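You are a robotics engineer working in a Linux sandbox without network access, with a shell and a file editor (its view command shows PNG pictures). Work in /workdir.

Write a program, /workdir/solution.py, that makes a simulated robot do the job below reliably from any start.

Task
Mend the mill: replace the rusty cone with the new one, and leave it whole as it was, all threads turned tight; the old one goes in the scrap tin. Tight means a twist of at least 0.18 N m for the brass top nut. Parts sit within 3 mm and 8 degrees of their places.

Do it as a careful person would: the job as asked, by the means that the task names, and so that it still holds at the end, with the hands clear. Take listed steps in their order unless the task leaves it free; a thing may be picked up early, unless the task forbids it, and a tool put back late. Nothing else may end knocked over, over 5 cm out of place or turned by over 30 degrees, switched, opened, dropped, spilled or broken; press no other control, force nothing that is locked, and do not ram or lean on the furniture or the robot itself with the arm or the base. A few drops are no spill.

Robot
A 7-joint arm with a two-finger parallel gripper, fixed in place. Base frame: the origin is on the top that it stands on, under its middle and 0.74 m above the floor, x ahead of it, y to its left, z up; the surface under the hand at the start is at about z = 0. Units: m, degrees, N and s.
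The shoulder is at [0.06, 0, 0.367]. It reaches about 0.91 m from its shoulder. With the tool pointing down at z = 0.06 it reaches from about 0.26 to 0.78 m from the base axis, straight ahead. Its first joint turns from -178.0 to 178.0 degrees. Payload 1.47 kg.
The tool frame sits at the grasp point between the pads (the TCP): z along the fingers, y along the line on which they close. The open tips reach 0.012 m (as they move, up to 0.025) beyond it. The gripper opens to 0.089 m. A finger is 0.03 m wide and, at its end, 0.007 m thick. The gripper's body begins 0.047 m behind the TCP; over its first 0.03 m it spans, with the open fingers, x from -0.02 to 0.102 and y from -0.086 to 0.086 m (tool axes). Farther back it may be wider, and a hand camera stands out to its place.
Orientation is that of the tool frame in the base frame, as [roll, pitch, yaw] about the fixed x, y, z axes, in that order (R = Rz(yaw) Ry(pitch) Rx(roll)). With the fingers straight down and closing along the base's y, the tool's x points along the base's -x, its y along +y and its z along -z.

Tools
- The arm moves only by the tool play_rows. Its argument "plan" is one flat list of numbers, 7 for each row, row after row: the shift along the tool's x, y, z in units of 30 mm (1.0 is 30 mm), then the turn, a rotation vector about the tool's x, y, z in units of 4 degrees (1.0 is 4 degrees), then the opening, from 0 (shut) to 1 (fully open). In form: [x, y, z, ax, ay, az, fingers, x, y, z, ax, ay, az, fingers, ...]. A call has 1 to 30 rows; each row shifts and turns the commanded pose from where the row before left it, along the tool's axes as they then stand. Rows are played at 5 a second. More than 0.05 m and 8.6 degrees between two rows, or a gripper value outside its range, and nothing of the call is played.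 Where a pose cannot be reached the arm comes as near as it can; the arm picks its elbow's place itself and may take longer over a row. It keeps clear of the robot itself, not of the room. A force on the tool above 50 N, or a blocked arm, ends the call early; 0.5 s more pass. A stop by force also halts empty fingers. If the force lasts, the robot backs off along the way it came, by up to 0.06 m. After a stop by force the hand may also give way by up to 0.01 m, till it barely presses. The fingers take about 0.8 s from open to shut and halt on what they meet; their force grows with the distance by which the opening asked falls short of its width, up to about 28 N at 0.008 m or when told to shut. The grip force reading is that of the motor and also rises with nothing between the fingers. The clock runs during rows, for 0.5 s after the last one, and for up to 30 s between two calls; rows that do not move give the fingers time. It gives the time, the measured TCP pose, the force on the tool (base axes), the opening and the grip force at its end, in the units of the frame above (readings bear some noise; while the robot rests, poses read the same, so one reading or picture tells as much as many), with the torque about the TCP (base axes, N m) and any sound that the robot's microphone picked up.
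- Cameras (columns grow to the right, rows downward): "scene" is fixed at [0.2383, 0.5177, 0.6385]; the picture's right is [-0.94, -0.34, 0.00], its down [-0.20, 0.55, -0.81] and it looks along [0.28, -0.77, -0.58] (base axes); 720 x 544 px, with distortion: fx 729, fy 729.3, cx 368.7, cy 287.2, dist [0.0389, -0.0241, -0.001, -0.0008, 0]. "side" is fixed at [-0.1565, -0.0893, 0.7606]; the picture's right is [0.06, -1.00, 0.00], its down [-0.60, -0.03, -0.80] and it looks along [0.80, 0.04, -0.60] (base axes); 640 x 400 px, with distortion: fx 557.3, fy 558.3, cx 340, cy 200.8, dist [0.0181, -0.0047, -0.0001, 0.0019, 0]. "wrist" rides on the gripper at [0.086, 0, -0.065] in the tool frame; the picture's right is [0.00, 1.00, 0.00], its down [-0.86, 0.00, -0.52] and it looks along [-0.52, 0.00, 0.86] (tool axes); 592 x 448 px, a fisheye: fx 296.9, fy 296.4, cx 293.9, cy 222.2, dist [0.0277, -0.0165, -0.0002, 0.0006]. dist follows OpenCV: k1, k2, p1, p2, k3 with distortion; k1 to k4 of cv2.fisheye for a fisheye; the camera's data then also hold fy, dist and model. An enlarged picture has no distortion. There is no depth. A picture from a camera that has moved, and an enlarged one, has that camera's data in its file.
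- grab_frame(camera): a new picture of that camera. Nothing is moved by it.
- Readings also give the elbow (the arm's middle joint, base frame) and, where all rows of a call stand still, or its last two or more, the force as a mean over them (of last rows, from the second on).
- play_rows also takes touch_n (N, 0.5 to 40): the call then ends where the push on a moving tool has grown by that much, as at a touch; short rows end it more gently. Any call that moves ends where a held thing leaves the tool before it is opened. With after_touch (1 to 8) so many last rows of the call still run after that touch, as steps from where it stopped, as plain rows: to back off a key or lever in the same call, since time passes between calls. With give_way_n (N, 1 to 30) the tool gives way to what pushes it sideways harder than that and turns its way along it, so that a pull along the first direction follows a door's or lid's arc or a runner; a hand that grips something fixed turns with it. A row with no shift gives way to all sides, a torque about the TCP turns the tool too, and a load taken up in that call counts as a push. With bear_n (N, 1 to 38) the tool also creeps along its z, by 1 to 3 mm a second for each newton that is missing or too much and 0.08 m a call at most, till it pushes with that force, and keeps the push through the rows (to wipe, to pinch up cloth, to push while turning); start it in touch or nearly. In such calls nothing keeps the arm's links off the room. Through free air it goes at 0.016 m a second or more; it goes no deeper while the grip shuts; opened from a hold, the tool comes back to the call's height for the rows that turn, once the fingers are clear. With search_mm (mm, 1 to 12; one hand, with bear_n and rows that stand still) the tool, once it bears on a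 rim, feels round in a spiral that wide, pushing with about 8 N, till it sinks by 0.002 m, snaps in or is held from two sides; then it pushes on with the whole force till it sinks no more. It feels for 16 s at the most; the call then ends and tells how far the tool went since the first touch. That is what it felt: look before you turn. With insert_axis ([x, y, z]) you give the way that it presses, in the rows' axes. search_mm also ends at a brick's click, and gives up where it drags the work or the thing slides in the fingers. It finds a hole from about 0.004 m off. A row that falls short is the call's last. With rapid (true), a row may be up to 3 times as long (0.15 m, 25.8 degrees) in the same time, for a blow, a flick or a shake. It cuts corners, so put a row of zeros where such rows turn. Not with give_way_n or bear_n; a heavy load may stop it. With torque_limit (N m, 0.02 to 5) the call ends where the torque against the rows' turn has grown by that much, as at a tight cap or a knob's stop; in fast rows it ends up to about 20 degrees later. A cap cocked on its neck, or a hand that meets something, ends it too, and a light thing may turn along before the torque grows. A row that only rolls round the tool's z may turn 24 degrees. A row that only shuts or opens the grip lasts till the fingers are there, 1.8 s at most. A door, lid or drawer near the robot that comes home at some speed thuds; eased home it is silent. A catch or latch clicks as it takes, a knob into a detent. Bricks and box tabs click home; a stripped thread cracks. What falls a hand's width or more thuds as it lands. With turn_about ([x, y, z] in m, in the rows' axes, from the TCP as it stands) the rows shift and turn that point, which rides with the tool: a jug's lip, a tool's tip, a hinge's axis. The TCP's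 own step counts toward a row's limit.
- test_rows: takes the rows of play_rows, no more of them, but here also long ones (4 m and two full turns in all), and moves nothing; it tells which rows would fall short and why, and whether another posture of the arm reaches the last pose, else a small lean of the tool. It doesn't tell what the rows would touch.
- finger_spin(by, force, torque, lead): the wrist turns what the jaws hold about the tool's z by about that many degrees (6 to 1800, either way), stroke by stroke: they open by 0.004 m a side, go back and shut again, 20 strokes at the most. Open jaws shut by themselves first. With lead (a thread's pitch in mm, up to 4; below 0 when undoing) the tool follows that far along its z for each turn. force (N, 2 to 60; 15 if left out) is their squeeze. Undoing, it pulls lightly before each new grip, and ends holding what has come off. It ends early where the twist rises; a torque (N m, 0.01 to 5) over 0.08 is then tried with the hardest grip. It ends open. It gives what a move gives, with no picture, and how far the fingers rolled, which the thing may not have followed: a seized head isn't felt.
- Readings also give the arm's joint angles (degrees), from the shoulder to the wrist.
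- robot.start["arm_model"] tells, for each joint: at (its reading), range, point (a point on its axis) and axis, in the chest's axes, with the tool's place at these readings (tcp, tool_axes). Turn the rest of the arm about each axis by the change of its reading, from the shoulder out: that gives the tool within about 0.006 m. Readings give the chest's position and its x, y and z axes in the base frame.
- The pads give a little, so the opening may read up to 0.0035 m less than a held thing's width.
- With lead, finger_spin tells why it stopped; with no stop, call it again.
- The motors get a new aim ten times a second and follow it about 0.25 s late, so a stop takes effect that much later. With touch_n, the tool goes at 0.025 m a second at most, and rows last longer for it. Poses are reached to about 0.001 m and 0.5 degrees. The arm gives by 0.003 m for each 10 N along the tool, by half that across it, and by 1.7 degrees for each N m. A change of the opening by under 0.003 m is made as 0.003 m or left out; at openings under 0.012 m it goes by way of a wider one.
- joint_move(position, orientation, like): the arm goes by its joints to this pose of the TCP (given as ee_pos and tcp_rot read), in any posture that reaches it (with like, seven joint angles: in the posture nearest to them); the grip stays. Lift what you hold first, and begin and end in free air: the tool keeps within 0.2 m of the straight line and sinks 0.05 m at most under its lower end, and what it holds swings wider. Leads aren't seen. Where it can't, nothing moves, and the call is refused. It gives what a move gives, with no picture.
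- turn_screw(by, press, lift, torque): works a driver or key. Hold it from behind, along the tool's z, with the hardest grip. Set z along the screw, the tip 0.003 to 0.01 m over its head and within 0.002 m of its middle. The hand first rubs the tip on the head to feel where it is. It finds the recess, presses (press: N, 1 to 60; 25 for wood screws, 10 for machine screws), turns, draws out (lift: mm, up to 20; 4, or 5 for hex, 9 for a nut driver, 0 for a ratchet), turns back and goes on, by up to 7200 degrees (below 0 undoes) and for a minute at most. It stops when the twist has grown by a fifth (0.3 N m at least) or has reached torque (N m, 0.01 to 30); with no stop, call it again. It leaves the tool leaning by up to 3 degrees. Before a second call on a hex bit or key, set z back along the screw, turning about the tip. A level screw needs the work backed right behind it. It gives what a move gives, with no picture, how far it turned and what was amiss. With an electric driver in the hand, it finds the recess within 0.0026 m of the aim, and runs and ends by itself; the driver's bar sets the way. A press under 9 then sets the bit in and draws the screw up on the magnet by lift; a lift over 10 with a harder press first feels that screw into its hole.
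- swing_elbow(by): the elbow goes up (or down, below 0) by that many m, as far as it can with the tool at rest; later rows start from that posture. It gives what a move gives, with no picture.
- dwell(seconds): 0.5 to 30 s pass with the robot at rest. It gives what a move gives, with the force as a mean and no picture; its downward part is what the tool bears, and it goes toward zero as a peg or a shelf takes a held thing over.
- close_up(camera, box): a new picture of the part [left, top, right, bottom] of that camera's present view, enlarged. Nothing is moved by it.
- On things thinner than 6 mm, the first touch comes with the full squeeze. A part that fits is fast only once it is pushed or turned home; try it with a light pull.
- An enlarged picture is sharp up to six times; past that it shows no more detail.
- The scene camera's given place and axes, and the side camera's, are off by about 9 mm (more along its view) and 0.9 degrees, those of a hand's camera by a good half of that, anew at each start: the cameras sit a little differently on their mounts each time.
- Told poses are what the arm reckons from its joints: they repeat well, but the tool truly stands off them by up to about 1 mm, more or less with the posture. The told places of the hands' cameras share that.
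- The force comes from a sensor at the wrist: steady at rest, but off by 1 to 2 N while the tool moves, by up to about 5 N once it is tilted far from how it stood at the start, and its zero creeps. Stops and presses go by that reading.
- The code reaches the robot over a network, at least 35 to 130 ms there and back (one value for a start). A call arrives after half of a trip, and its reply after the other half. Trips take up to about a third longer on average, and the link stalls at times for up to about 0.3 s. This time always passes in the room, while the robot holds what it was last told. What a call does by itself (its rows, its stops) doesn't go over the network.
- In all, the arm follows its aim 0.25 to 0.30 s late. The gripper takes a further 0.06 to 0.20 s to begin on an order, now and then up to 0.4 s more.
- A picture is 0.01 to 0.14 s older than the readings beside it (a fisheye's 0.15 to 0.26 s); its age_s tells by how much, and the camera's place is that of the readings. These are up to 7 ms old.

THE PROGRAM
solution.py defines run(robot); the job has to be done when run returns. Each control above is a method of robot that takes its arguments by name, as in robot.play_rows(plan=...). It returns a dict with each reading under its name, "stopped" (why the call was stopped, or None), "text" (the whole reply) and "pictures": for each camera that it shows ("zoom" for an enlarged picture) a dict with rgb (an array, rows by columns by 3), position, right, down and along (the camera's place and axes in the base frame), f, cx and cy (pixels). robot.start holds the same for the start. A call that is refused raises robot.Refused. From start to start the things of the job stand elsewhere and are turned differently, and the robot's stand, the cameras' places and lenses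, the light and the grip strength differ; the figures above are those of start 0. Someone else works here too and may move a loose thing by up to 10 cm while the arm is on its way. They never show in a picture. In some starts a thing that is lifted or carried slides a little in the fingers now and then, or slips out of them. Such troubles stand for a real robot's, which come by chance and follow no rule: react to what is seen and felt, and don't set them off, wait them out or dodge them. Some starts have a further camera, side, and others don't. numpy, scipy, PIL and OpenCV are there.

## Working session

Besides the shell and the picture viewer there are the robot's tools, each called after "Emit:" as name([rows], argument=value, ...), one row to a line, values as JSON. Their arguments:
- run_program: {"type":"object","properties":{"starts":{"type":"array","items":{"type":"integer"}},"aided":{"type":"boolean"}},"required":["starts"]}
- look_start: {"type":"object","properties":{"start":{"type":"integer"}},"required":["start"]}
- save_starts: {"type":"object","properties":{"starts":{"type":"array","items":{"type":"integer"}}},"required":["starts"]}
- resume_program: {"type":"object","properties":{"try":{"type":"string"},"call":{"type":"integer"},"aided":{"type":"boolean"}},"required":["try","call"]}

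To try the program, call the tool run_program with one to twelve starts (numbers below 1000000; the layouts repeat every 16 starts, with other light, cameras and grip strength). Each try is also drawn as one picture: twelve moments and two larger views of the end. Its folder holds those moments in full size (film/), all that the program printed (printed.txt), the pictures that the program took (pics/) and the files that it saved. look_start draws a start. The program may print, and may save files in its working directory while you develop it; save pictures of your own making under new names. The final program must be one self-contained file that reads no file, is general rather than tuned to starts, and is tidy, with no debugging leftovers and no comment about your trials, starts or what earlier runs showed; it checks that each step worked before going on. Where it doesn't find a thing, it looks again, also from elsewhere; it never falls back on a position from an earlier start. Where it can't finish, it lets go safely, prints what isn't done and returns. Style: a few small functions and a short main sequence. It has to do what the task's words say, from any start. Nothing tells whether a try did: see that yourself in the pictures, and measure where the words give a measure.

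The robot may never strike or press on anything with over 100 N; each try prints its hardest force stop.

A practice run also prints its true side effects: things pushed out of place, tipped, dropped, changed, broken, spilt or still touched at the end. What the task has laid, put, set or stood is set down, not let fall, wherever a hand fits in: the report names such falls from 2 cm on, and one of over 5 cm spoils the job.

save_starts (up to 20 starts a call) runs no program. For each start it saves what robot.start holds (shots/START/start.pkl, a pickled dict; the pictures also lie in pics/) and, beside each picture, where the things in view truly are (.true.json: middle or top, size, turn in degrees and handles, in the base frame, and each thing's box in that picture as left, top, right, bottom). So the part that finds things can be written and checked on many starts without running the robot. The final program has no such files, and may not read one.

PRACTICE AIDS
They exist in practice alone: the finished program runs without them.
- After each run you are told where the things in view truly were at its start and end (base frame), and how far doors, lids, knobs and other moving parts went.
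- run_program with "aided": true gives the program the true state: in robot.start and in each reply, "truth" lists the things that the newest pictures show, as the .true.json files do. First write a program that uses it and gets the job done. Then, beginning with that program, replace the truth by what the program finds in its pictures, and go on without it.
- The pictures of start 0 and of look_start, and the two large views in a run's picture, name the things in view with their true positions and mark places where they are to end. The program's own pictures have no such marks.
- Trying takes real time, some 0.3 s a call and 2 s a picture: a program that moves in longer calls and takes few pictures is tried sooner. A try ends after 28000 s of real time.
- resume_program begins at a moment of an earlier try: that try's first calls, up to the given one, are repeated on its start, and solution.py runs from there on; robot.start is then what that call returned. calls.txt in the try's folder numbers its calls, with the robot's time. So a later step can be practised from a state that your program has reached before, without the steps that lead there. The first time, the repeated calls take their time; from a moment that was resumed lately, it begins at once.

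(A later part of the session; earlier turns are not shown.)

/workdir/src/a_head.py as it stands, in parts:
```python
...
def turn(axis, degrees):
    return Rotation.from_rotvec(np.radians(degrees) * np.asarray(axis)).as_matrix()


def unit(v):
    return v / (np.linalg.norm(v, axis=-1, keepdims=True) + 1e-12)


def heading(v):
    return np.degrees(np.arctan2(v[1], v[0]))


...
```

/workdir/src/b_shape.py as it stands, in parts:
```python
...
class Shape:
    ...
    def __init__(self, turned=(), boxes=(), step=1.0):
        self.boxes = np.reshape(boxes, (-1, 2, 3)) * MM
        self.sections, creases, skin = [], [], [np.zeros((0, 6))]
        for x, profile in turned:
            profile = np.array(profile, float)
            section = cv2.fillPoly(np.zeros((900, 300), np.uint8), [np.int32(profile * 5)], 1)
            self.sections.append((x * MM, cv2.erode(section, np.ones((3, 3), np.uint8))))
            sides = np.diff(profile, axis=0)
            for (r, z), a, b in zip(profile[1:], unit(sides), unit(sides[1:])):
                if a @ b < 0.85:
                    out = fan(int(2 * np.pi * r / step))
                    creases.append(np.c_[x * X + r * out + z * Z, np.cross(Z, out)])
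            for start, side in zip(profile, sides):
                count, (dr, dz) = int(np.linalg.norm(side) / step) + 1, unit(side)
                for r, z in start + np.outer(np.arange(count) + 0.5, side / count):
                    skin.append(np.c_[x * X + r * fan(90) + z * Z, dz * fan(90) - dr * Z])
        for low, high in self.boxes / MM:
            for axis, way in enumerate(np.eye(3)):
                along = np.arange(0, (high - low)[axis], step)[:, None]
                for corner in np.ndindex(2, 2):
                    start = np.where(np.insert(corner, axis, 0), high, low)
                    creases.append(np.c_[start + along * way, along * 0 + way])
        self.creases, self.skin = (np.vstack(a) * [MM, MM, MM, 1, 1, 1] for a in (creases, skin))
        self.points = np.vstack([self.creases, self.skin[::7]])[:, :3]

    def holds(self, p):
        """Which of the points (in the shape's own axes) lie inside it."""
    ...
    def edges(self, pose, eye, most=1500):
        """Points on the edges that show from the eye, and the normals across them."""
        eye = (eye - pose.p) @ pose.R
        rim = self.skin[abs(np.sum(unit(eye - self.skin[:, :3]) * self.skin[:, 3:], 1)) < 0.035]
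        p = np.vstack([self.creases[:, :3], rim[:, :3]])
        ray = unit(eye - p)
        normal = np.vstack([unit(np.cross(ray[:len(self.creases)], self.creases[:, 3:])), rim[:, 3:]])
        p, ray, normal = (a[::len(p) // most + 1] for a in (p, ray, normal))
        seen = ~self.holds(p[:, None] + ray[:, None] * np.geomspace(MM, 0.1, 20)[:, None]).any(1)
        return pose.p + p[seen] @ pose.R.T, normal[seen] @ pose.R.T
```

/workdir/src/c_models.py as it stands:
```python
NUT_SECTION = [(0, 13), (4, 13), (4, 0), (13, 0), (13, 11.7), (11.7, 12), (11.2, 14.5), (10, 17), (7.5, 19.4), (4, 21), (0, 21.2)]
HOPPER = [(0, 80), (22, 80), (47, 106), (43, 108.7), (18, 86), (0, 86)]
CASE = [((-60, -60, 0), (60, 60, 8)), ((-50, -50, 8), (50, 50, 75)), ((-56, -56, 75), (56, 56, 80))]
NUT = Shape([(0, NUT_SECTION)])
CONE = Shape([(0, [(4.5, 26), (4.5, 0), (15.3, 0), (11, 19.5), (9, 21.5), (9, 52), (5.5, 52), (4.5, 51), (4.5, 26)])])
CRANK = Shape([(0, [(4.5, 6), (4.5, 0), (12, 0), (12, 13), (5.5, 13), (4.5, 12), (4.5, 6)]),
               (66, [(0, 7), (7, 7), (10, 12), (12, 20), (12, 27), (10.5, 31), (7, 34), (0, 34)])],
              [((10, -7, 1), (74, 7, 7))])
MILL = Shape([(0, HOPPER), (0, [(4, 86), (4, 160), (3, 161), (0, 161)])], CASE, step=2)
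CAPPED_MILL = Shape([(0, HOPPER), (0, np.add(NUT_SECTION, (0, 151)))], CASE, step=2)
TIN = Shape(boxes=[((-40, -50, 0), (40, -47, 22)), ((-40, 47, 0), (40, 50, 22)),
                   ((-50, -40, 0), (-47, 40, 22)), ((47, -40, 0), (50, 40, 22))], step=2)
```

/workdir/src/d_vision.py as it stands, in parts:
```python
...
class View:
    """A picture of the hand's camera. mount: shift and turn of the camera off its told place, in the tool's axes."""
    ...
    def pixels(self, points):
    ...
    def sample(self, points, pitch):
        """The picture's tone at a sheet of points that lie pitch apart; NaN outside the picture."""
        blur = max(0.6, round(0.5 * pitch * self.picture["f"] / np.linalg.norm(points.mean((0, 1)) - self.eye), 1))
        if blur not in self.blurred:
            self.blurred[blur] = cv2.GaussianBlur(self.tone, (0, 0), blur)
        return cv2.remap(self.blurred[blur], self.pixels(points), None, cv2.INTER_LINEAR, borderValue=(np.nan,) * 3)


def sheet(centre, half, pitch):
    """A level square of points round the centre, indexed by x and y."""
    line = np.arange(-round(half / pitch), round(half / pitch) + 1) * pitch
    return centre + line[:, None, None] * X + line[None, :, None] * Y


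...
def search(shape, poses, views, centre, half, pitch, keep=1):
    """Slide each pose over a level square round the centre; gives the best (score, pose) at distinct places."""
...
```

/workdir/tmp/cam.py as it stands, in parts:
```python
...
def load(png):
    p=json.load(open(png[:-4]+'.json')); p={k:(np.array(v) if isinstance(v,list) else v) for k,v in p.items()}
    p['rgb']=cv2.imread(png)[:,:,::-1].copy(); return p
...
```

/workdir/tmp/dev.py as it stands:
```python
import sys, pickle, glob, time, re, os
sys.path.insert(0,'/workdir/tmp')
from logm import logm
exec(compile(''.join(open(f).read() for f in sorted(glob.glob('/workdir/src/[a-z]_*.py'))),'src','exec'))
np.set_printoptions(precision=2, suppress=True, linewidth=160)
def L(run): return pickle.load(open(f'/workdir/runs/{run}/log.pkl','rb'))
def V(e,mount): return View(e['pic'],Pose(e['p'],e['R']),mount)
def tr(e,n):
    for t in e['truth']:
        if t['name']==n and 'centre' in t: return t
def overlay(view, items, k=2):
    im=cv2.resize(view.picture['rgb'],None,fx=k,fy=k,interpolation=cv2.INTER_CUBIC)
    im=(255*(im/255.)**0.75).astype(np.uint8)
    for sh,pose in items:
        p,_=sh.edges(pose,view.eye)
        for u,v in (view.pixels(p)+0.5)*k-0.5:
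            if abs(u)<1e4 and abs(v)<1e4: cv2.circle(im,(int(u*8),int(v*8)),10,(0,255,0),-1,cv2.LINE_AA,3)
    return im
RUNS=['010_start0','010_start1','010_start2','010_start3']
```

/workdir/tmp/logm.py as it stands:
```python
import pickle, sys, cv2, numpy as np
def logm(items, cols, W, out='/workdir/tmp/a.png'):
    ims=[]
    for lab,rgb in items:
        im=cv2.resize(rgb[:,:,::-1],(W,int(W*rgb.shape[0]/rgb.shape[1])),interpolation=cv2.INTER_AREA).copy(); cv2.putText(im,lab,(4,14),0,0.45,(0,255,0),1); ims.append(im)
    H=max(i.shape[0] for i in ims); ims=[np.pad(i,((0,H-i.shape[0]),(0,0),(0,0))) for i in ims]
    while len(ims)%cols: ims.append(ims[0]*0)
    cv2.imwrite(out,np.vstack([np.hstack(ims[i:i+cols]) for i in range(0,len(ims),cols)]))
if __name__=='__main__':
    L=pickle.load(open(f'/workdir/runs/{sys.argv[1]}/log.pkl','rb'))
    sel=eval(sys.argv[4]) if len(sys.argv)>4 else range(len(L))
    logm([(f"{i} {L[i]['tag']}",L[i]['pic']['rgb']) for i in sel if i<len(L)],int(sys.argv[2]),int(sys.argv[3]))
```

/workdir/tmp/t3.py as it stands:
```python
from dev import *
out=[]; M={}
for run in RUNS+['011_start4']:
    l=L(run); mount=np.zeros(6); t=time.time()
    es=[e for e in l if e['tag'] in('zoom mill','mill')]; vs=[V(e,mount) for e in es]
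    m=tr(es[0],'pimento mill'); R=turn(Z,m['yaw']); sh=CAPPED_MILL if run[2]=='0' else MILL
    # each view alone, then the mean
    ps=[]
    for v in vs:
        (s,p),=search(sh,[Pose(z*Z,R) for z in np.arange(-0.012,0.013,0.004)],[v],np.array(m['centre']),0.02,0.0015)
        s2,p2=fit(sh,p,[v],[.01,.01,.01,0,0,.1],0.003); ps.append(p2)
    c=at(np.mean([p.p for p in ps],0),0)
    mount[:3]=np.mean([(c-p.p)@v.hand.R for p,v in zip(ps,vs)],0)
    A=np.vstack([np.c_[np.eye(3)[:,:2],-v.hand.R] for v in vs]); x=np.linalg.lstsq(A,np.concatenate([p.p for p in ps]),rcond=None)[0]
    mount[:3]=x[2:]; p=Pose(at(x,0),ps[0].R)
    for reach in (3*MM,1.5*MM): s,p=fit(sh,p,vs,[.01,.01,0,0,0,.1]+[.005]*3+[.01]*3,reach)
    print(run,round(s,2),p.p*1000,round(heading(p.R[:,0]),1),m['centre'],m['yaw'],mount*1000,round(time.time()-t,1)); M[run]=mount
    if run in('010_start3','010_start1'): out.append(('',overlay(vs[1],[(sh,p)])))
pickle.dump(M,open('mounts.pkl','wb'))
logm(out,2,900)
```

View /workdir/tmp/a.png

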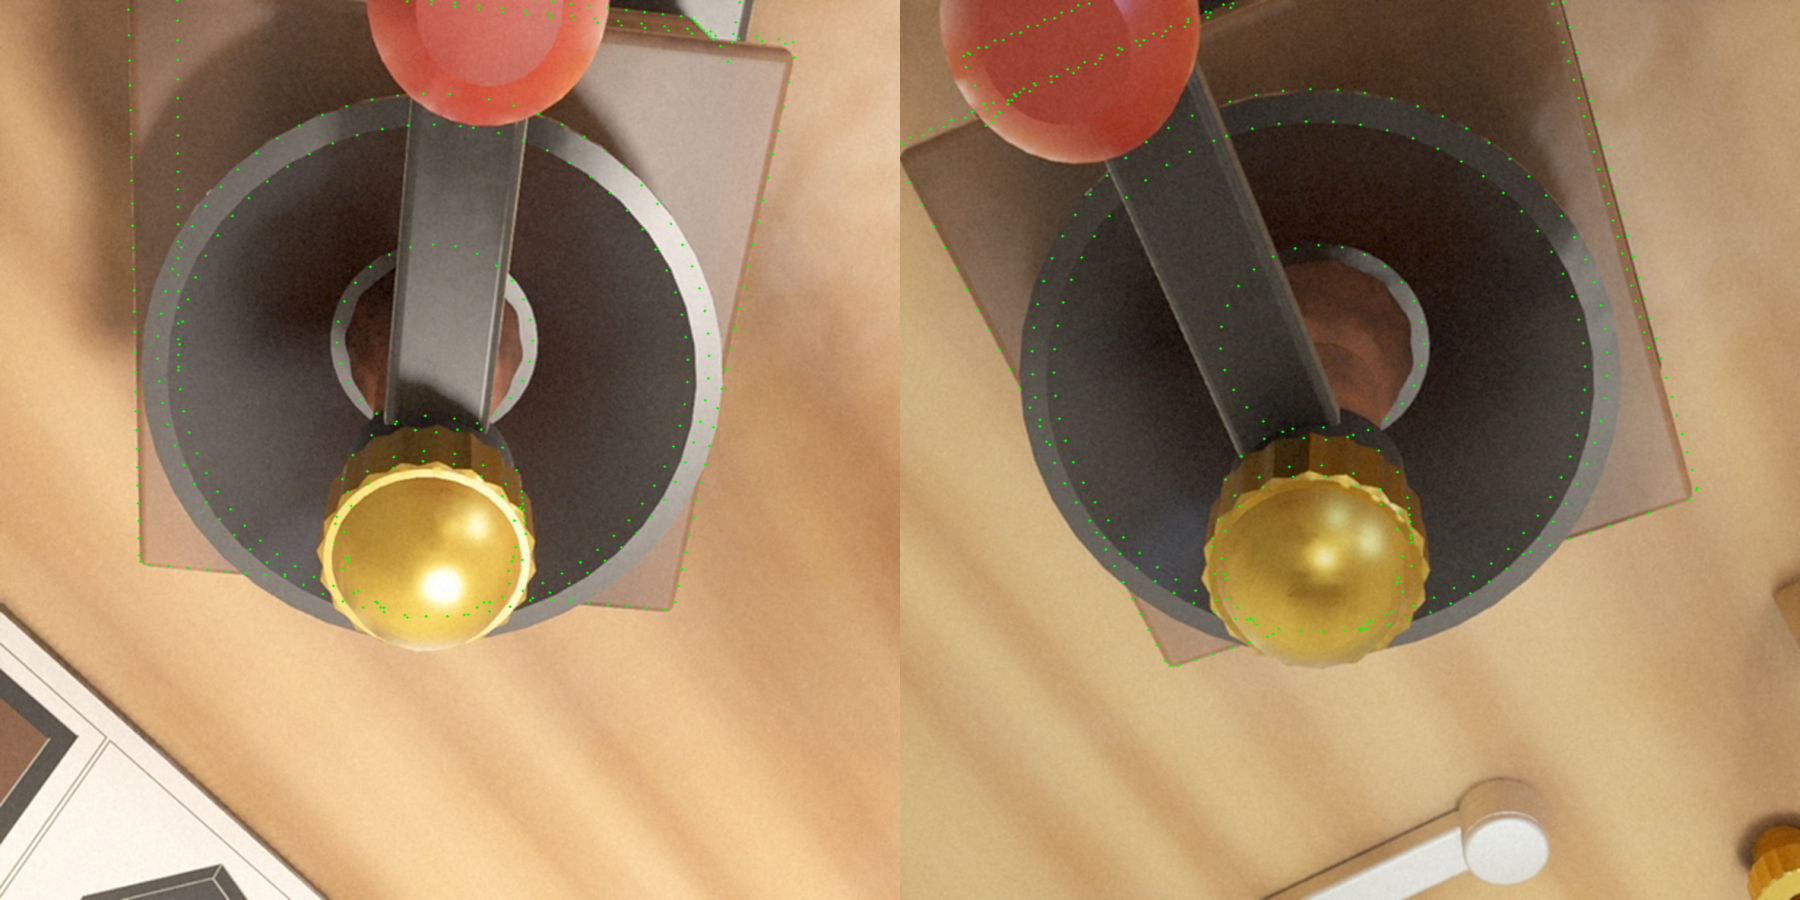

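```bash
cd /workdir/tmp && cat > t4.py <<'E'
from dev import *
from scipy.optimize import least_squares, minimize
l=L('011_start4')
e=l[0]; print({k:v for k,v in e['pic'].items() if k!='rgb'}, e['R'].T@e['pic']['along'])
m4=np.load('mount4.npy')
told=np.array([[0,1,0],[-.856,0,-.516],[-.516,0,.856]]).T
mount=np.r_[told@m4[:3],told@m4[3:]]; print(mount*1000)
for e in l[:18]: print(e['tag'],e['p'],(e['R'].T@e['pic']['along']), round(e['pic']['f']))
def curve(v,P,N,reach):
    st=np.linspace(-reach,reach,25); t=v.sample(P[:,None]+N[:,None]*st[:,None],reach/6)
    s=np.sqrt(np.mean((t[:,2:]-t[:,:-2])**2,-1)); return np.nan_to_num(s)
def ringscore(vs,c,r,z):
    tot=0
    for v in vs:
        o=fan(120); P=at(c,z)+r*o; N=unit(np.cross(v.eye-P,np.cross(Z,o)))
        t=v.sample(P[:,None]+N[:,None]*np.array([-.2,.2])[:,None]*MM,0.2*MM)
        tot+=np.nan_to_num(np.sqrt(np.sqrt(np.mean((t[:,1]-t[:,0])**2,-1)))).mean()
    return tot/len(vs)
vs=[V(e,mount) for e in l[:4]]
c=np.array([.39,-.564])
for r0,z0 in[(43,108),(47,106),(18,86)]:
    best=max((ringscore(vs,c,r*MM,z*MM),r,z) for r in np.arange(r0-2,r0+2.1,.4) for z in np.arange(z0-5,z0+5,.5))
    R=minimize(lambda x:-ringscore(vs,x[:2]*MM,x[2]*MM,x[3]*MM),[*c*1000,*best[1:]],method='Nelder-Mead',options=dict(initial_simplex=np.r_[[np.zeros(4)],np.eye(4)*.6]+[*c*1000,*best[1:]]))
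    print(best,R.x,R.fun); c=R.x[:2]*MM
def sq(vs,c,h,z,yaw):
    tot=0
    for v in vs:
        for k in range(4):
            Rr=turn(Z,yaw+90*k); P=at(c,z)+h*Rr[:,0]+np.linspace(-.9,.9,30)[:,None]*h*Rr[:,1]; N=unit(np.cross(v.eye-P,Rr[:,1]))
            t=v.sample(P[:,None]+N[:,None]*np.array([-.3,.3])[:,None]*MM,0.3*MM)
            tot+=np.nan_to_num(np.sqrt(np.sqrt(np.mean((t[:,1]-t[:,0])**2,-1)))).mean()
    return tot/len(vs)/4
print(sorted([(round(sq(vs,c,h*MM,z*MM,-89),3),h,z) for h in np.arange(52,59,.5) for z in np.arange(72,85,1.)])[::-1][:8])
def section(e,c,half,zc,px=950):
    v=V(e,mount); d=unit(at(np.array([*c,0])-v.eye,0)); side=np.cross(d,Z)
    im=cv2.resize(e['pic']['rgb'],None,fx=2,fy=2); return im
logm([('',overlay(V(l[17],mount),[(MILL,Pose(at(c,0),turn(Z,-89)))])),('',overlay(vs[0],[(MILL,Pose(at(c,0),turn(Z,-89)))]))],2,900)
E
python3 t4.py
```

```text
{'position': array([ 0.39, -0.65,  0.32]), 'right': array([-1.  , -0.02,  0.  ]), 'down': array([-0.02,  0.85,  0.52]), 'along': array([-0.01,  0.52, -0.85]), 'f': 779.0, 'cx': 293.9, 'cy': 424.6, 'age_s': 0.225} [-0.52  0.    0.86]
[ 3.69 -2.84  6.54 -0.56 13.29  1.11]
mill [ 0.39 -0.56  0.26] [-0.52  0.    0.86] 779
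mill [ 0.39 -0.56  0.36] [-0.52  0.    0.86] 1128
mill [ 0.39 -0.56  0.36] [-0.52 -0.    0.86] 1118
mill [ 0.39 -0.56  0.22] [-0.52 -0.    0.86] 648
tin [ 0.33 -0.37  0.25] [-0.52  0.    0.86] 1047
cone [ 0.21 -0.42  0.25] [-0.52  0.    0.86] 1662
cone [ 0.21 -0.42  0.19] [-0.52  0.    0.86] 1716
cone [ 0.21 -0.42  0.19] [-0.52  0.    0.86] 1712
cone [ 0.21 -0.42  0.11] [-0.52 -0.    0.86] 1577
cone [ 0.21 -0.42  0.11] [-0.52 -0.    0.86] 1576
cone [ 0.21 -0.42  0.19] [-0.52  0.    0.86] 1714
cone [ 0.21 -0.42  0.11] [-0.52  0.    0.86] 1589
nut [ 0.2  -0.6   0.08] [-0.52  0.    0.86] 1753
crank [ 0.13 -0.55  0.08] [-0.52  0.    0.86] 766
crank side [ 0.07 -0.55  0.08] [-0.52  0.    0.86] 887
nut side [ 0.14 -0.6   0.08] [-0.52  0.    0.86] 1741
cone side [ 0.15 -0.42  0.09] [-0.52  0.    0.86] 1467
mill side [ 0.3  -0.57  0.17] [-0.52 -0.    0.86] 641
(np.float32(0.33503744), np.float64(41.8), np.float64(112.0)) [ 389.54 -563.19   41.81  110.04] -0.5095083713531494
(np.float32(0.38213962), np.float64(45.8), np.float64(110.0)) [ 389.53 -563.18   45.96  109.89] -0.40533125400543213
(np.float32(0.5258957), np.float64(17.999999999999993), np.float64(86.0)) [ 389.49 -563.1    18.05   85.94] -0.5321862697601318
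[(np.float32(0.305), np.float64(53.0), np.float64(79.0)), (np.float32(0.305), np.float64(52.5), np.float64(81.0)), (np.float32(0.3), np.float64(53.0), np.float64(80.0)), (np.float32(0.298), np.float64(52.0), np.float64(83.0)), (np.float32(0.297), np.float64(52.5), np.float64(82.0)), (np.float32(0.295), np.float64(52.0), np.float64(84.0)), (np.float32(0.293), np.float64(53.0), np.float64(78.0)), (np.float32(0.293), np.float64(52.0), np.float64(82.0))]
```

View /workdir/tmp/a.png

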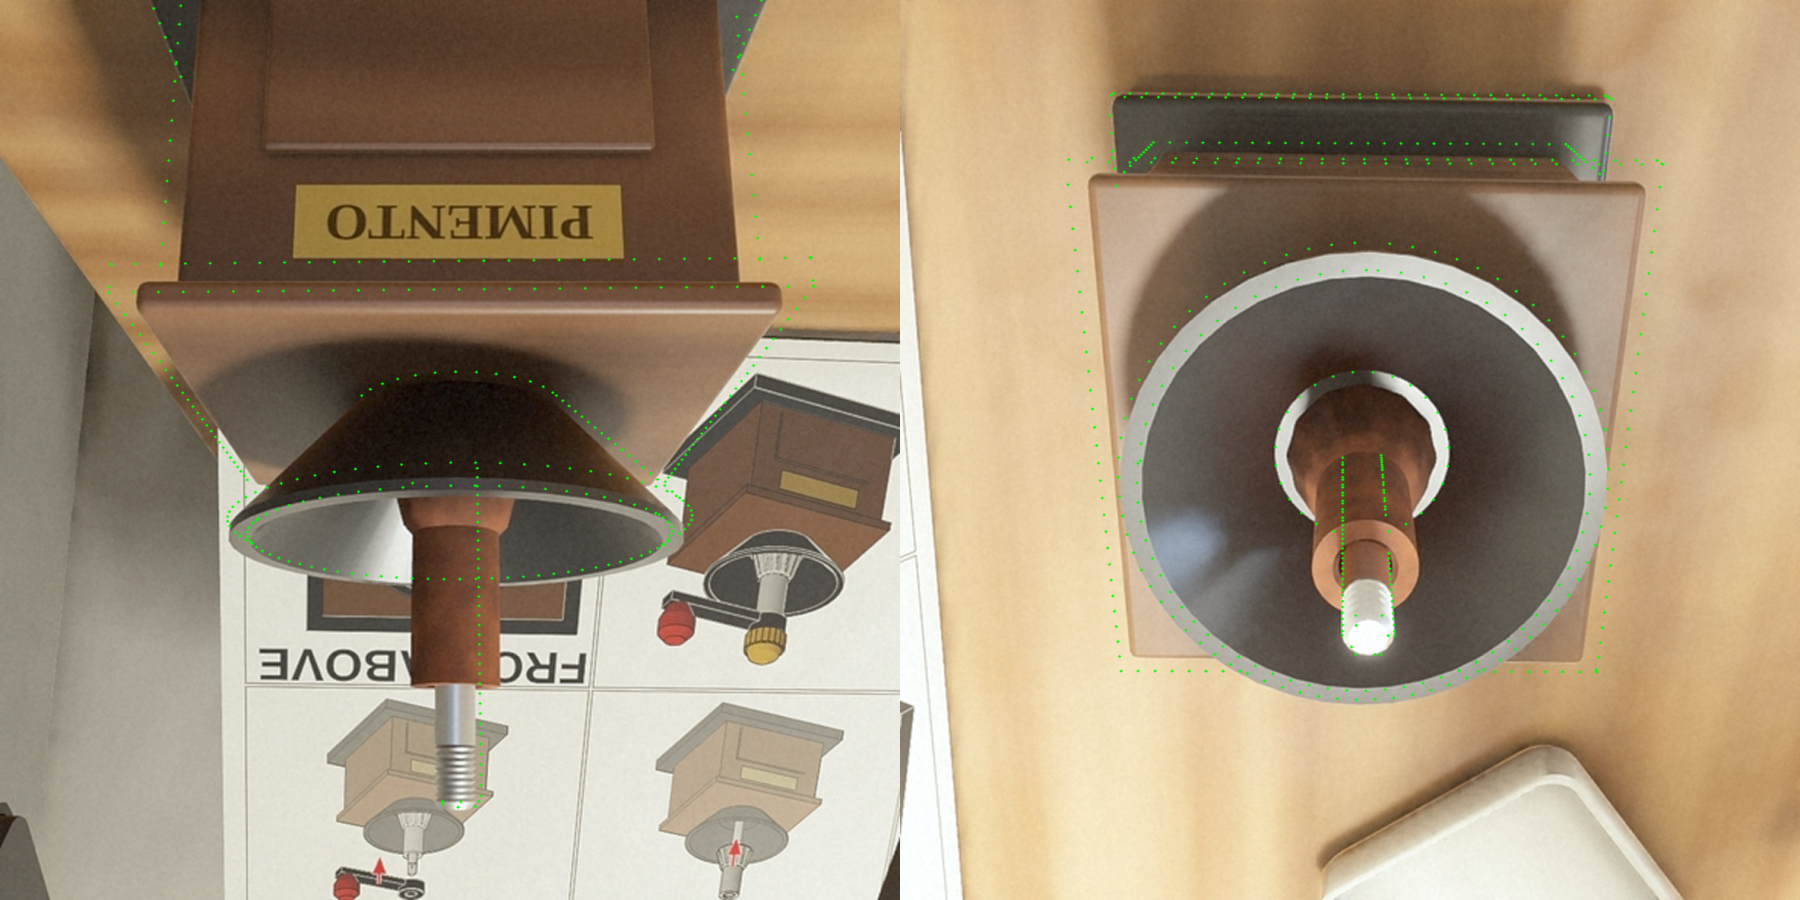

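```bash
cd /workdir && python3 - <<'E'
import re
s=open('src/c_models.py').read()
s=s.replace("(22, 80), (47, 106), (43, 108.7), (18, 86)","(20, 80), (46, 108), (46, 110), (42, 110), (18, 86)")
s=s.replace("((-50, -50, 8), (50, 50, 75)), ((-56, -56, 75), (56, 56, 80))","((-48, -48, 8), (48, 48, 75)), ((-52.7, -52.7, 75), (52.7, 52.7, 80))")
s=s.replace("[(4, 86), (4, 160), (3, 161), (0, 161)]","[(0, 86), (4, 86), (4, 160), (3, 161), (0, 161)]")
open('src/c_models.py','w').write(s)
s=open('src/b_shape.py').read()
s=s.replace("""        p, ray, normal = (a[::len(p) // most + 1] for a in (p, ray, normal))
        seen = ~self.holds(p[:, None] + ray[:, None] * np.geomspace(MM, 0.1, 20)[:, None]).any(1)""","""        p, ray, normal = (a[np.random.default_rng(0).permutation(len(p))[:most]] for a in (p, ray, normal))
        seen = ~self.holds(p[:, None] + ray[:, None] * np.linspace(1, 10, 32)[:, None] ** 2 * MM).any(1)""")
open('src/b_shape.py','w').write(s)
E
cd tmp; python3 t3.py; cat > t5.py <<'E'
from dev import *
l=L('011_start4'); mount=np.array([ 3.69,-2.84,6.54,-0.56,13.29,1.11])*MM
out=[]
for sh,idx,c,yaw in[(CRANK,[13,14],[.1315,-.520],-90),(NUT,[12,15],[.201,-.601],0),(CONE,[9,16],[.211,-.423],0)]:
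    vs=[V(l[i],mount) for i in idx]
    (s,p),=search(sh,[Pose(0*Z,turn(Z,yaw+d)) for d in (-4,-2,0,2,4)],vs,at(c,0),0.006,0.0007)
    s2,p=fit(sh,p,vs,[.005,.005,0,0,0,.1],1.2*MM); print(s,s2,p.p*1000,heading(p.R[:,0]))
    out+=[('',overlay(v,[(sh,p)])) for v in vs]
logm(out,3,660)
E
python3 t5.py
```

```text
010_start0 0.59 [550.91  -8.04   0.  ] -97.0 [0.551, -0.008, 0.081] -97.0 [-3.28  3.52  5.08  2.17  3.09 -0.97] 1.4
010_start1 0.64 [ 300.73 -660.13   -0.  ] -131.5 [0.301, -0.66, 0.081] -132.0 [-2.79  2.24 -1.9   0.57 -3.87  0.16] 1.2
010_start2 0.61 [ 340.59 -595.64   -0.  ] -136.0 [0.341, -0.596, 0.081] -136.0 [-1.48 -4.66  6.46 -7.54 -0.12  0.28] 1.1
010_start3 0.62 [ 226.99 -410.45    0.  ] -100.6 [0.227, -0.411, 0.081] -101.0 [-4.82  2.67  4.2  -5.14  0.89  0.19] 1.1
011_start4 0.54 [ 389.45 -563.28   -0.  ] -89.7 [0.39, -0.564, 0.081] -89.0 [ 3.78 -3.1   6.14 -2.03 14.46  1.45] 1.4
0.7765350937843323 0.47539219842271185 [ 131.9  -519.09    0.  ] -89.50952886736951
0.6654272675514221 0.5854550732538486 [ 200.77 -600.92   -0.  ] 2.000000000000257
0.5338823199272156 0.5182495053195291 [ 210.91 -422.41    0.  ] -1.9999999999724636
```

View /workdir/tmp/a.png

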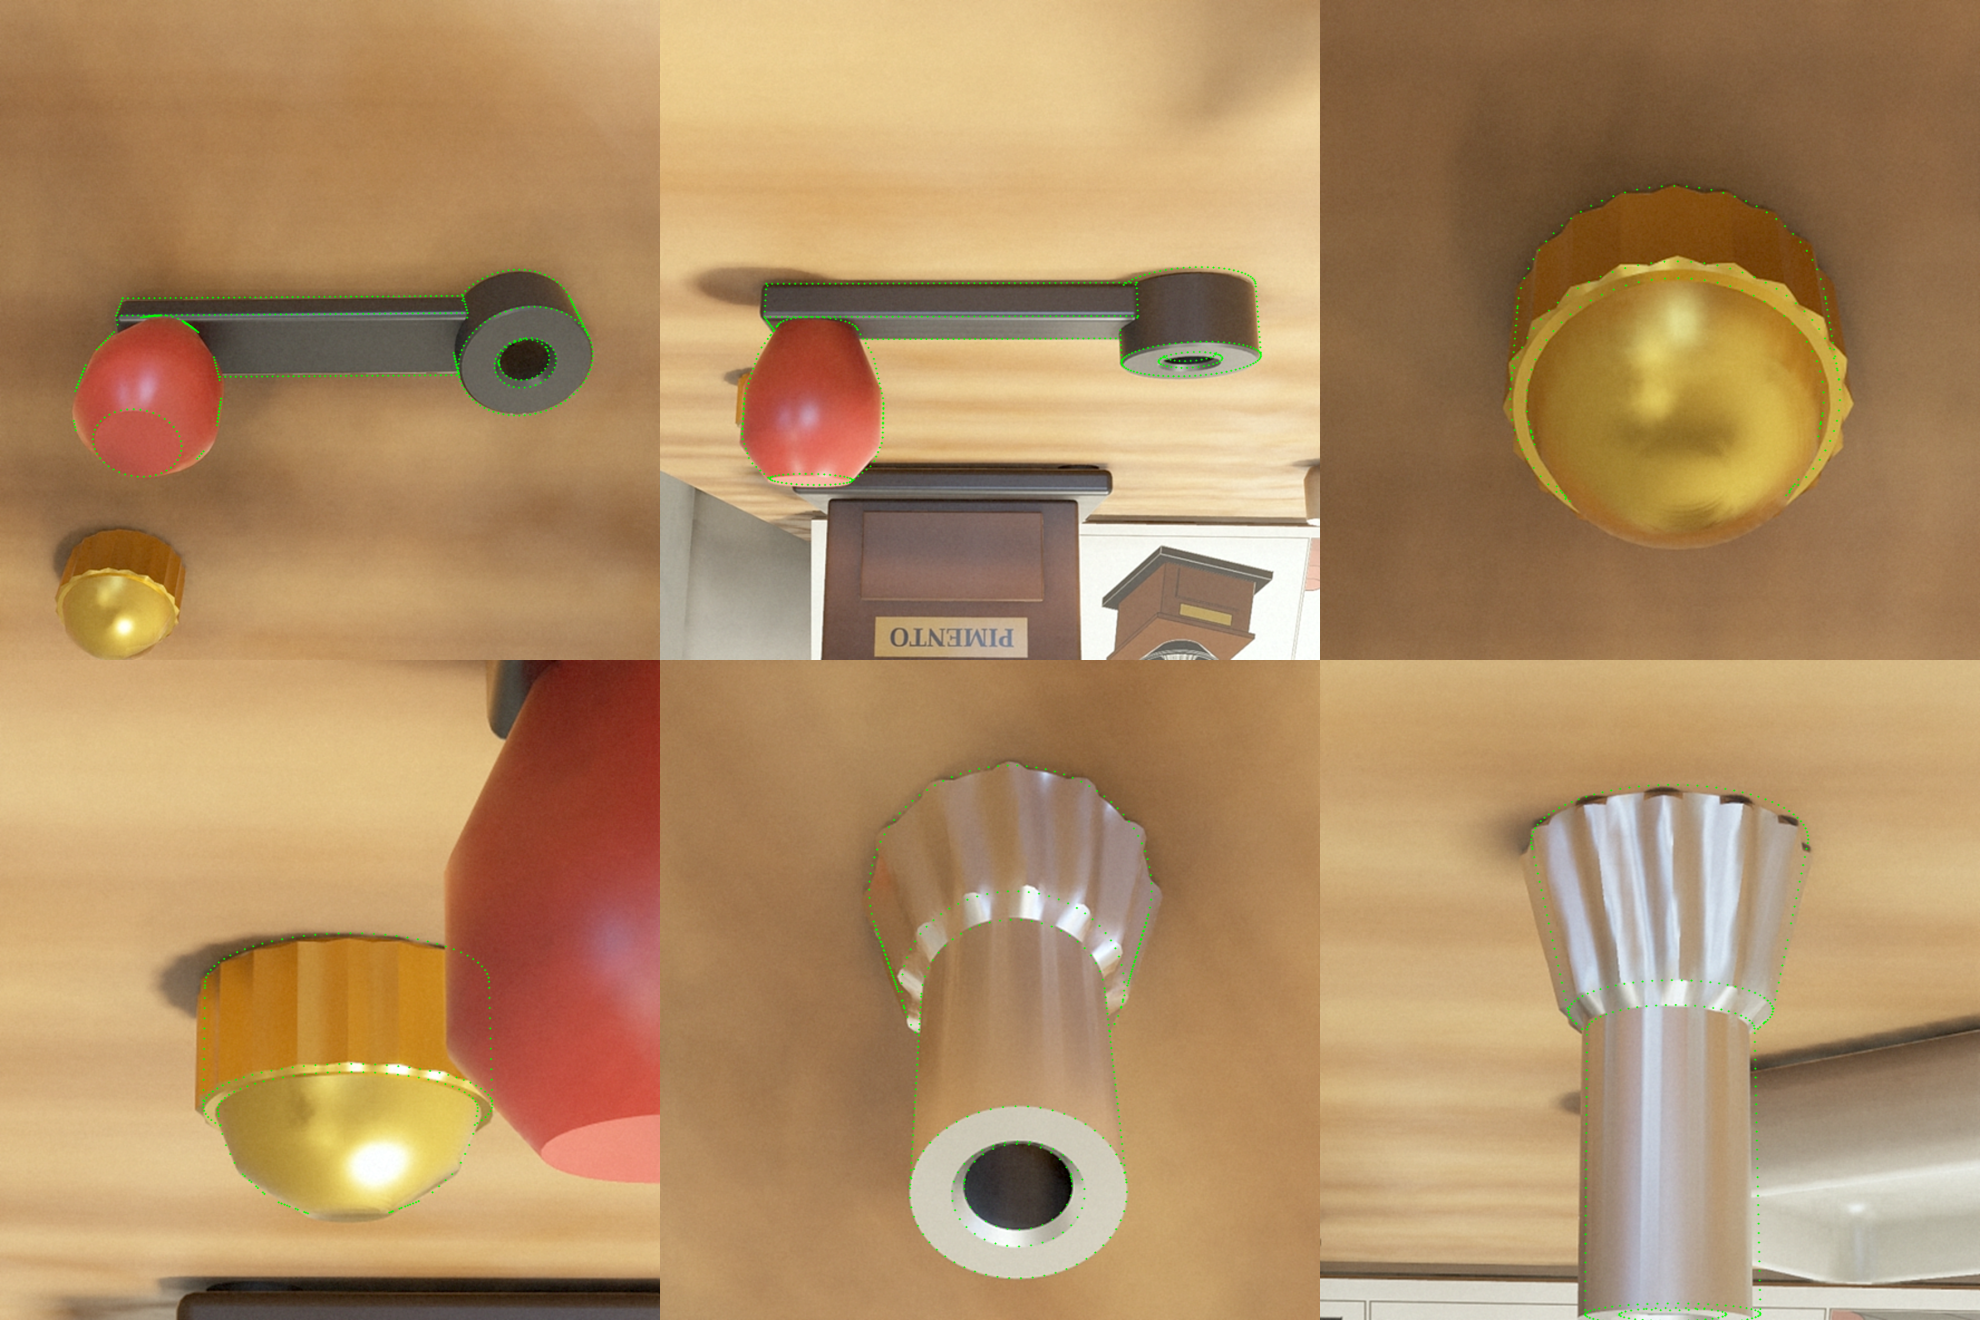

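```bash
cd /workdir && python3 - <<'E'
s=open('src/b_shape.py').read()
s=s.replace("""                    creases.append(np.c_[x * X + r * out + z * Z, np.cross(Z, out)])
            for start, side in zip(profile, sides):
                count, (dr, dz) = int(np.linalg.norm(side) / step) + 1, unit(side)
                for r, z in start + np.outer(np.arange(count) + 0.5, side / count):
                    skin.append(np.c_[x * X + r * fan(90) + z * Z, dz * fan(90) - dr * Z])
""","""                    creases.append(np.c_[x * X + r * out + z * Z, np.cross(Z, out)])
                else:
                    rings += [((r, z), unit(way)) for way in np.linspace(a, b, 6)[1:-1]]
            for start, side in zip(profile, sides):
                count = int(np.linalg.norm(side) / step) + 1
                rings += [(start + (k + 0.5) * side / count, unit(side)) for k in range(count)]
            skin += [np.c_[x * X + r * fan(90) + z * Z, dz * fan(90) - dr * Z] for (r, z), (dr, dz) in rings]
""").replace("sides = np.diff(profile, axis=0)","sides, rings = np.diff(profile, axis=0), []")
open('src/b_shape.py','w').write(s)
s=open('src/c_models.py').read()
s=s.replace("[(0, 7), (7, 7), (10, 12), (12, 20), (12, 27), (10.5, 31), (7, 34), (0, 34)]","[(0, 7), (7, 7), (11.8, 19), (11.6, 27.5), (7, 34), (0, 34)]")
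s=s.replace("(11.7, 12), (11.2, 14.5), (10, 17), (7.5, 19.4), (4, 21), (0, 21.2)","(11.8, 12), (10, 17), (4, 20.9), (0, 21.2)")
open('src/c_models.py','w').write(s)
E
cd tmp; cat > t6.py <<'E'
from dev import *
def wide(shape,poses,view,pitch,keep=4):
    c=at(view.hand.p,0); out=[]
    for t in sheet(c,0.2,0.2).reshape(-1,3): out+=search(shape,poses,[view],t,0.1,pitch,keep=2)
    return sorted(out,key=lambda f:-f[0])[:keep]
for run in RUNS:
    l=L(run); T={}
    for e in l[:9]:
        for t in e['truth']:
            if 'centre' in t: T.setdefault(t['name'],t)
    for i,e in enumerate(l[:4]):
        v=V(e,np.zeros(6)); line=''
        for n,sh,poses,pitch in[('pimento mill',CAPPED_MILL,[Pose(0*Z,turn(Z,y)) for y in range(0,90,10)],.004),('scrap tin',TIN,[Pose(0*Z,turn(Z,y)) for y in range(0,90,10)],.003),('new cone',CONE,[Pose(0*Z,np.eye(3))],.0015)]:
            t=time.time(); f=wide(sh,poses,v,pitch); c=np.array(T[n]['centre'])
            line+=' | %s d%.2f %.1fs '%(n[-4:],abs(c-e['p'])[:2].max(),time.time()-t)+' '.join(('*' if np.linalg.norm((p.p-c)[:2])<.025 else '')+'%.2f'%s for s,p in f)
        print(run[-1],i,line)
E
python3 t6.py
```

```text
0 0  | mill d0.05 0.5s *0.67 0.40 *0.40 0.39 |  tin d0.15 0.4s 0.45 0.43 0.42 *0.42 | cone d0.23 0.6s *0.63 0.49 0.46 0.41
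0 1  | mill d0.24 0.6s *0.61 0.42 0.33 0.31 |  tin d0.10 0.4s *0.58 *0.48 *0.46 0.40 | cone d0.08 0.5s *0.65 0.44 0.42 0.37
0 2  | mill d0.42 0.5s 0.31 0.31 0.28 0.27 |  tin d0.28 0.4s *0.52 0.46 0.41 0.31 | cone d0.26 0.5s *0.53 0.49 0.48 0.45
0 3  | mill d0.55 0.6s 0.33 0.31 0.28 0.26 |  tin d0.40 0.4s 0.33 0.32 0.31 0.30 | cone d0.51 0.5s 0.36 0.32 0.25 0.24
1 0  | mill d0.66 0.5s 0.39 0.38 0.33 0.32 |  tin d0.53 0.4s 0.42 0.41 0.40 0.36 | cone d0.43 0.5s 0.50 0.46 0.45 0.43
1 1  | mill d0.41 0.6s 0.52 0.43 0.41 0.41 |  tin d0.30 0.4s 0.43 0.41 0.41 0.39 | cone d0.18 0.5s *0.65 0.58 0.57 0.55
1 2  | mill d0.23 0.5s *0.62 *0.61 0.38 0.38 |  tin d0.12 0.4s *0.66 *0.56 *0.54 0.44 | cone d0.01 0.5s *0.71 0.49 0.48 0.42
1 3  | mill d0.30 0.5s 0.40 0.33 0.29 0.29 |  tin d0.13 0.4s *0.56 *0.47 0.36 0.32 | cone d0.26 0.5s *0.65 0.45 0.39 0.35
2 0  | mill d0.34 0.5s 0.36 0.34 0.31 0.30 |  tin d0.10 0.4s *0.56 *0.54 0.35 0.32 | cone d0.29 0.5s *0.63 0.45 0.32 0.32
2 1  | mill d0.16 0.5s *0.59 *0.57 0.41 0.38 |  tin d0.15 0.4s *0.53 0.44 0.42 0.37 | cone d0.09 0.5s *0.63 0.43 0.40 0.39
2 2  | mill d0.34 0.5s 0.52 0.44 0.43 0.38 |  tin d0.33 0.4s 0.45 0.43 0.42 0.40 | cone d0.14 0.5s 0.66 *0.53 0.51 *0.48
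2 3  | mill d0.59 0.5s 0.37 0.36 0.32 0.31 |  tin d0.58 0.4s 0.42 0.39 0.38 0.37 | cone d0.35 0.5s 0.50 0.49 0.44 0.43
3 0  | mill d0.23 0.5s *0.64 *0.41 0.36 0.35 |  tin d0.32 0.4s *0.47 0.43 0.41 0.40 | cone d0.15 0.5s *0.58 0.45 0.39 0.36
3 1  | mill d0.02 0.5s *0.68 0.43 0.39 0.37 |  tin d0.15 0.4s *0.57 0.44 0.43 0.42 | cone d0.11 0.5s *0.58 0.52 0.48 0.44
3 2  | mill d0.20 0.5s 0.44 0.42 0.39 0.37 |  tin d0.33 0.4s 0.43 0.39 0.38 0.37 | cone d0.29 0.5s 0.48 0.45 0.44 0.44
3 3  | mill d0.41 0.5s 0.41 0.39 0.36 0.36 |  tin d0.58 0.4s 0.41 0.41 0.40 0.39 | cone d0.54 0.5s 0.47 0.45 0.43 0.42
```

```bash
cd /workdir/tmp; cat > t7.py <<'E'
from dev import *
l=L('011_start4'); out=[]
for e in l[18:22]:
    c=e['pic']; print(e['tag'],e['p'],e['R'][:,0],e['R'][:,2],c['position'],c['rgb'].shape, c.get('model'),c.get('dist'))
    v=View(c,Pose(e['p'],e['R']),np.zeros(6))
    px=900; lin=np.linspace(-.18,.18,px)
    P=e['p']-0.14*e['R'][:,2]+lin[None,:,None]*e['R'][:,0]+lin[:,None,None]*e['R'][:,2]
    im=cv2.remap(c['rgb'],v.pixels(P),None,cv2.INTER_CUBIC); im=(255*(im/255.)**0.7).astype(np.uint8)
    for k in range(-320,200,20):
        u=int(round((k*MM+.18)/.36*(px-1))); w=int(round((k*MM+.32)/.36*(px-1)))
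        for a,b in(((u,0),(u,px)),((0,w),(px,w))):
            o=im.copy(); cv2.line(o,a,b,(0,255,255),1); im=cv2.addWeighted(im,.7,o,.3,0)
        cv2.putText(im,str(k),(u+2,px-5),0,.45,(0,0,255)); cv2.putText(im,str(k),(2,w-2),0,.45,(0,0,255))
    print(' view dir in tool',unit(e['p']-c['position'])@e['R'])
    out.append((e['tag'],im))
logm(out[::2],2,900)
E
python3 t7.py
```

```text
scene [ 0.1  -0.58  0.25] [ 0.09 -1.   -0.  ] [-0.  0. -1.] [0.17 0.04 0.86] (544, 720, 3) radial [ 0.04 -0.02 -0.   -0.    0.  ]
 view dir in tool [0.7  0.14 0.7 ]
side [ 0.1  -0.58  0.25] [ 0.09 -1.   -0.  ] [-0.  0. -1.] [ 0.23 -0.62  1.02] (400, 640, 3) radial [ 0.02 -0.   -0.    0.    0.  ]
 view dir in tool [-0.06  0.16  0.99]
scene [ 0.1  -0.58  0.25] [ 0.04 -0.42  0.91] [ 0.08 -0.9  -0.42] [0.17 0.04 0.86] (544, 720, 3) radial [ 0.04 -0.02 -0.   -0.    0.  ]
 view dir in tool [-0.34  0.14  0.93]
side [ 0.1  -0.58  0.25] [ 0.04 -0.42  0.91] [ 0.08 -0.9  -0.42] [ 0.23 -0.62  1.02] (400, 640, 3) radial [ 0.02 -0.   -0.    0.    0.  ]
 view dir in tool [-0.92  0.16  0.36]
```

View /workdir/tmp/a.png

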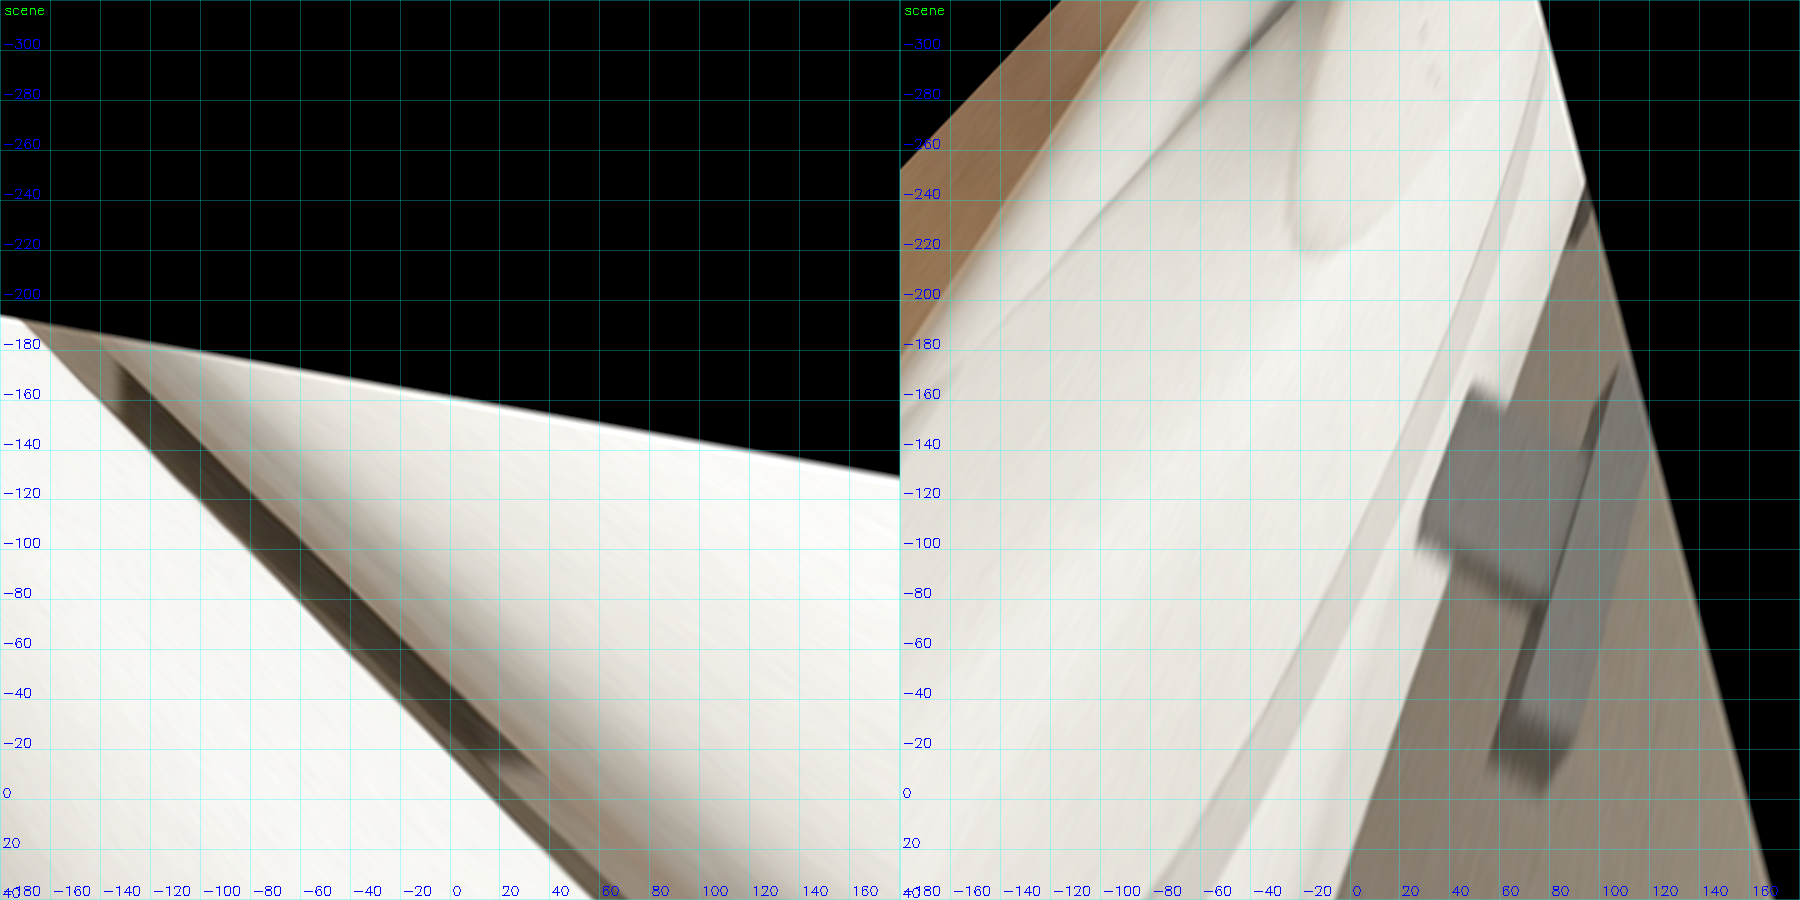

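```bash
cd /workdir/tmp; cat > t7.py <<'E'
from dev import *
out=[]; C=[]
for s in range(16):
    st=pickle.load(open(f'../shots/{s}/start.pkl','rb')); p=np.array(st['ee_pos']); R=Rotation.from_euler('xyz',st['tcp_rot'],degrees=True).as_matrix()
    for n,c in st['pictures'].items():
        if n=='wrist': continue
        v=View(c,Pose(p,R),np.zeros(6)); d=unit(p-c['position'])@R; uv=v.pixels(p-.15*R[:,2])
        if 0<uv[0]<c['rgb'].shape[1] and 0<uv[1]<c['rgb'].shape[0]: C.append((s,n,d,v))
def sec(v,ax):
    px=800; lin=np.linspace(-.15,.15,px); p,R=v.hand
    P=p-0.11*R[:,2]+lin[None,:,None]*R[:,ax]+lin[:,None,None]*R[:,2]
    im=cv2.remap(v.picture['rgb'],v.pixels(P),None,cv2.INTER_CUBIC); im=(255*(im/255.)**0.7).astype(np.uint8)
    for k in range(-320,200,20):
        u=int(round((k*MM+.15)/.3*(px-1))); w=int(round((k*MM+.26)/.3*(px-1)))
        for a,b in(((u,0),(u,px)),((0,w),(px,w))):
            o=im.copy(); cv2.line(o,a,b,(0,255,255),1); im=cv2.addWeighted(im,.7,o,.3,0)
        cv2.putText(im,str(k),(u+2,px-5),0,.45,(0,0,255)); cv2.putText(im,str(k),(2,w-2),0,.45,(0,0,255))
    return im
a=max(C,key=lambda c:abs(c[2][1])); b=max(C,key=lambda c:abs(c[2][0])); print(a[:3],b[:3])
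logm([('',sec(a[3],0)),('',sec(b[3],1))],2,800)
print(st['arm_model'])
E
python3 t7.py
```

```text
(6, 'scene', array([-0.18, -0.9 ,  0.41])) (0, 'side', array([-0.8 ,  0.18,  0.58]))
{'at': [-92.73, -3.18, 0.43, 115.7, -0.01, 67.45, 87.69], 'range': [[-175.0, 175.0], [-116.0, 118.0], [-175.0, 175.0], [-3.0, 181.0], [-175.0, 175.0], [-95.0, 178.0], [-175.0, 175.0]], 'point': [[0.06, 0.0, 0.0], [0.06, 0.0, 0.0], [0.0608, 0.0162, 0.2926], [0.0587, -0.0362, 0.2955], [0.0448, -0.3819, 0.2358], [0.0448, -0.3819, 0.2358], [0.0417, -0.4579, 0.1389]], 'axis': [[0.0, 0.0, 1.0], [0.9989, -0.0476, 0.0], [0.0026, 0.0553, 0.9985], [0.9992, -0.04, -0.0004], [-0.0371, -0.9229, -0.3832], [0.9992, -0.04, -0.0005], [-0.0005, -0.0003, -1.0]], 'slides': [False, False, False, False, False, False, False], 'tcp': [0.0416, -0.458, -0.0109], 'tool_axes': [[-1.0, -0.0003, 0.0005], [-0.0003, 1.0, -0.0003], [-0.0005, -0.0003, -1.0]]}
```

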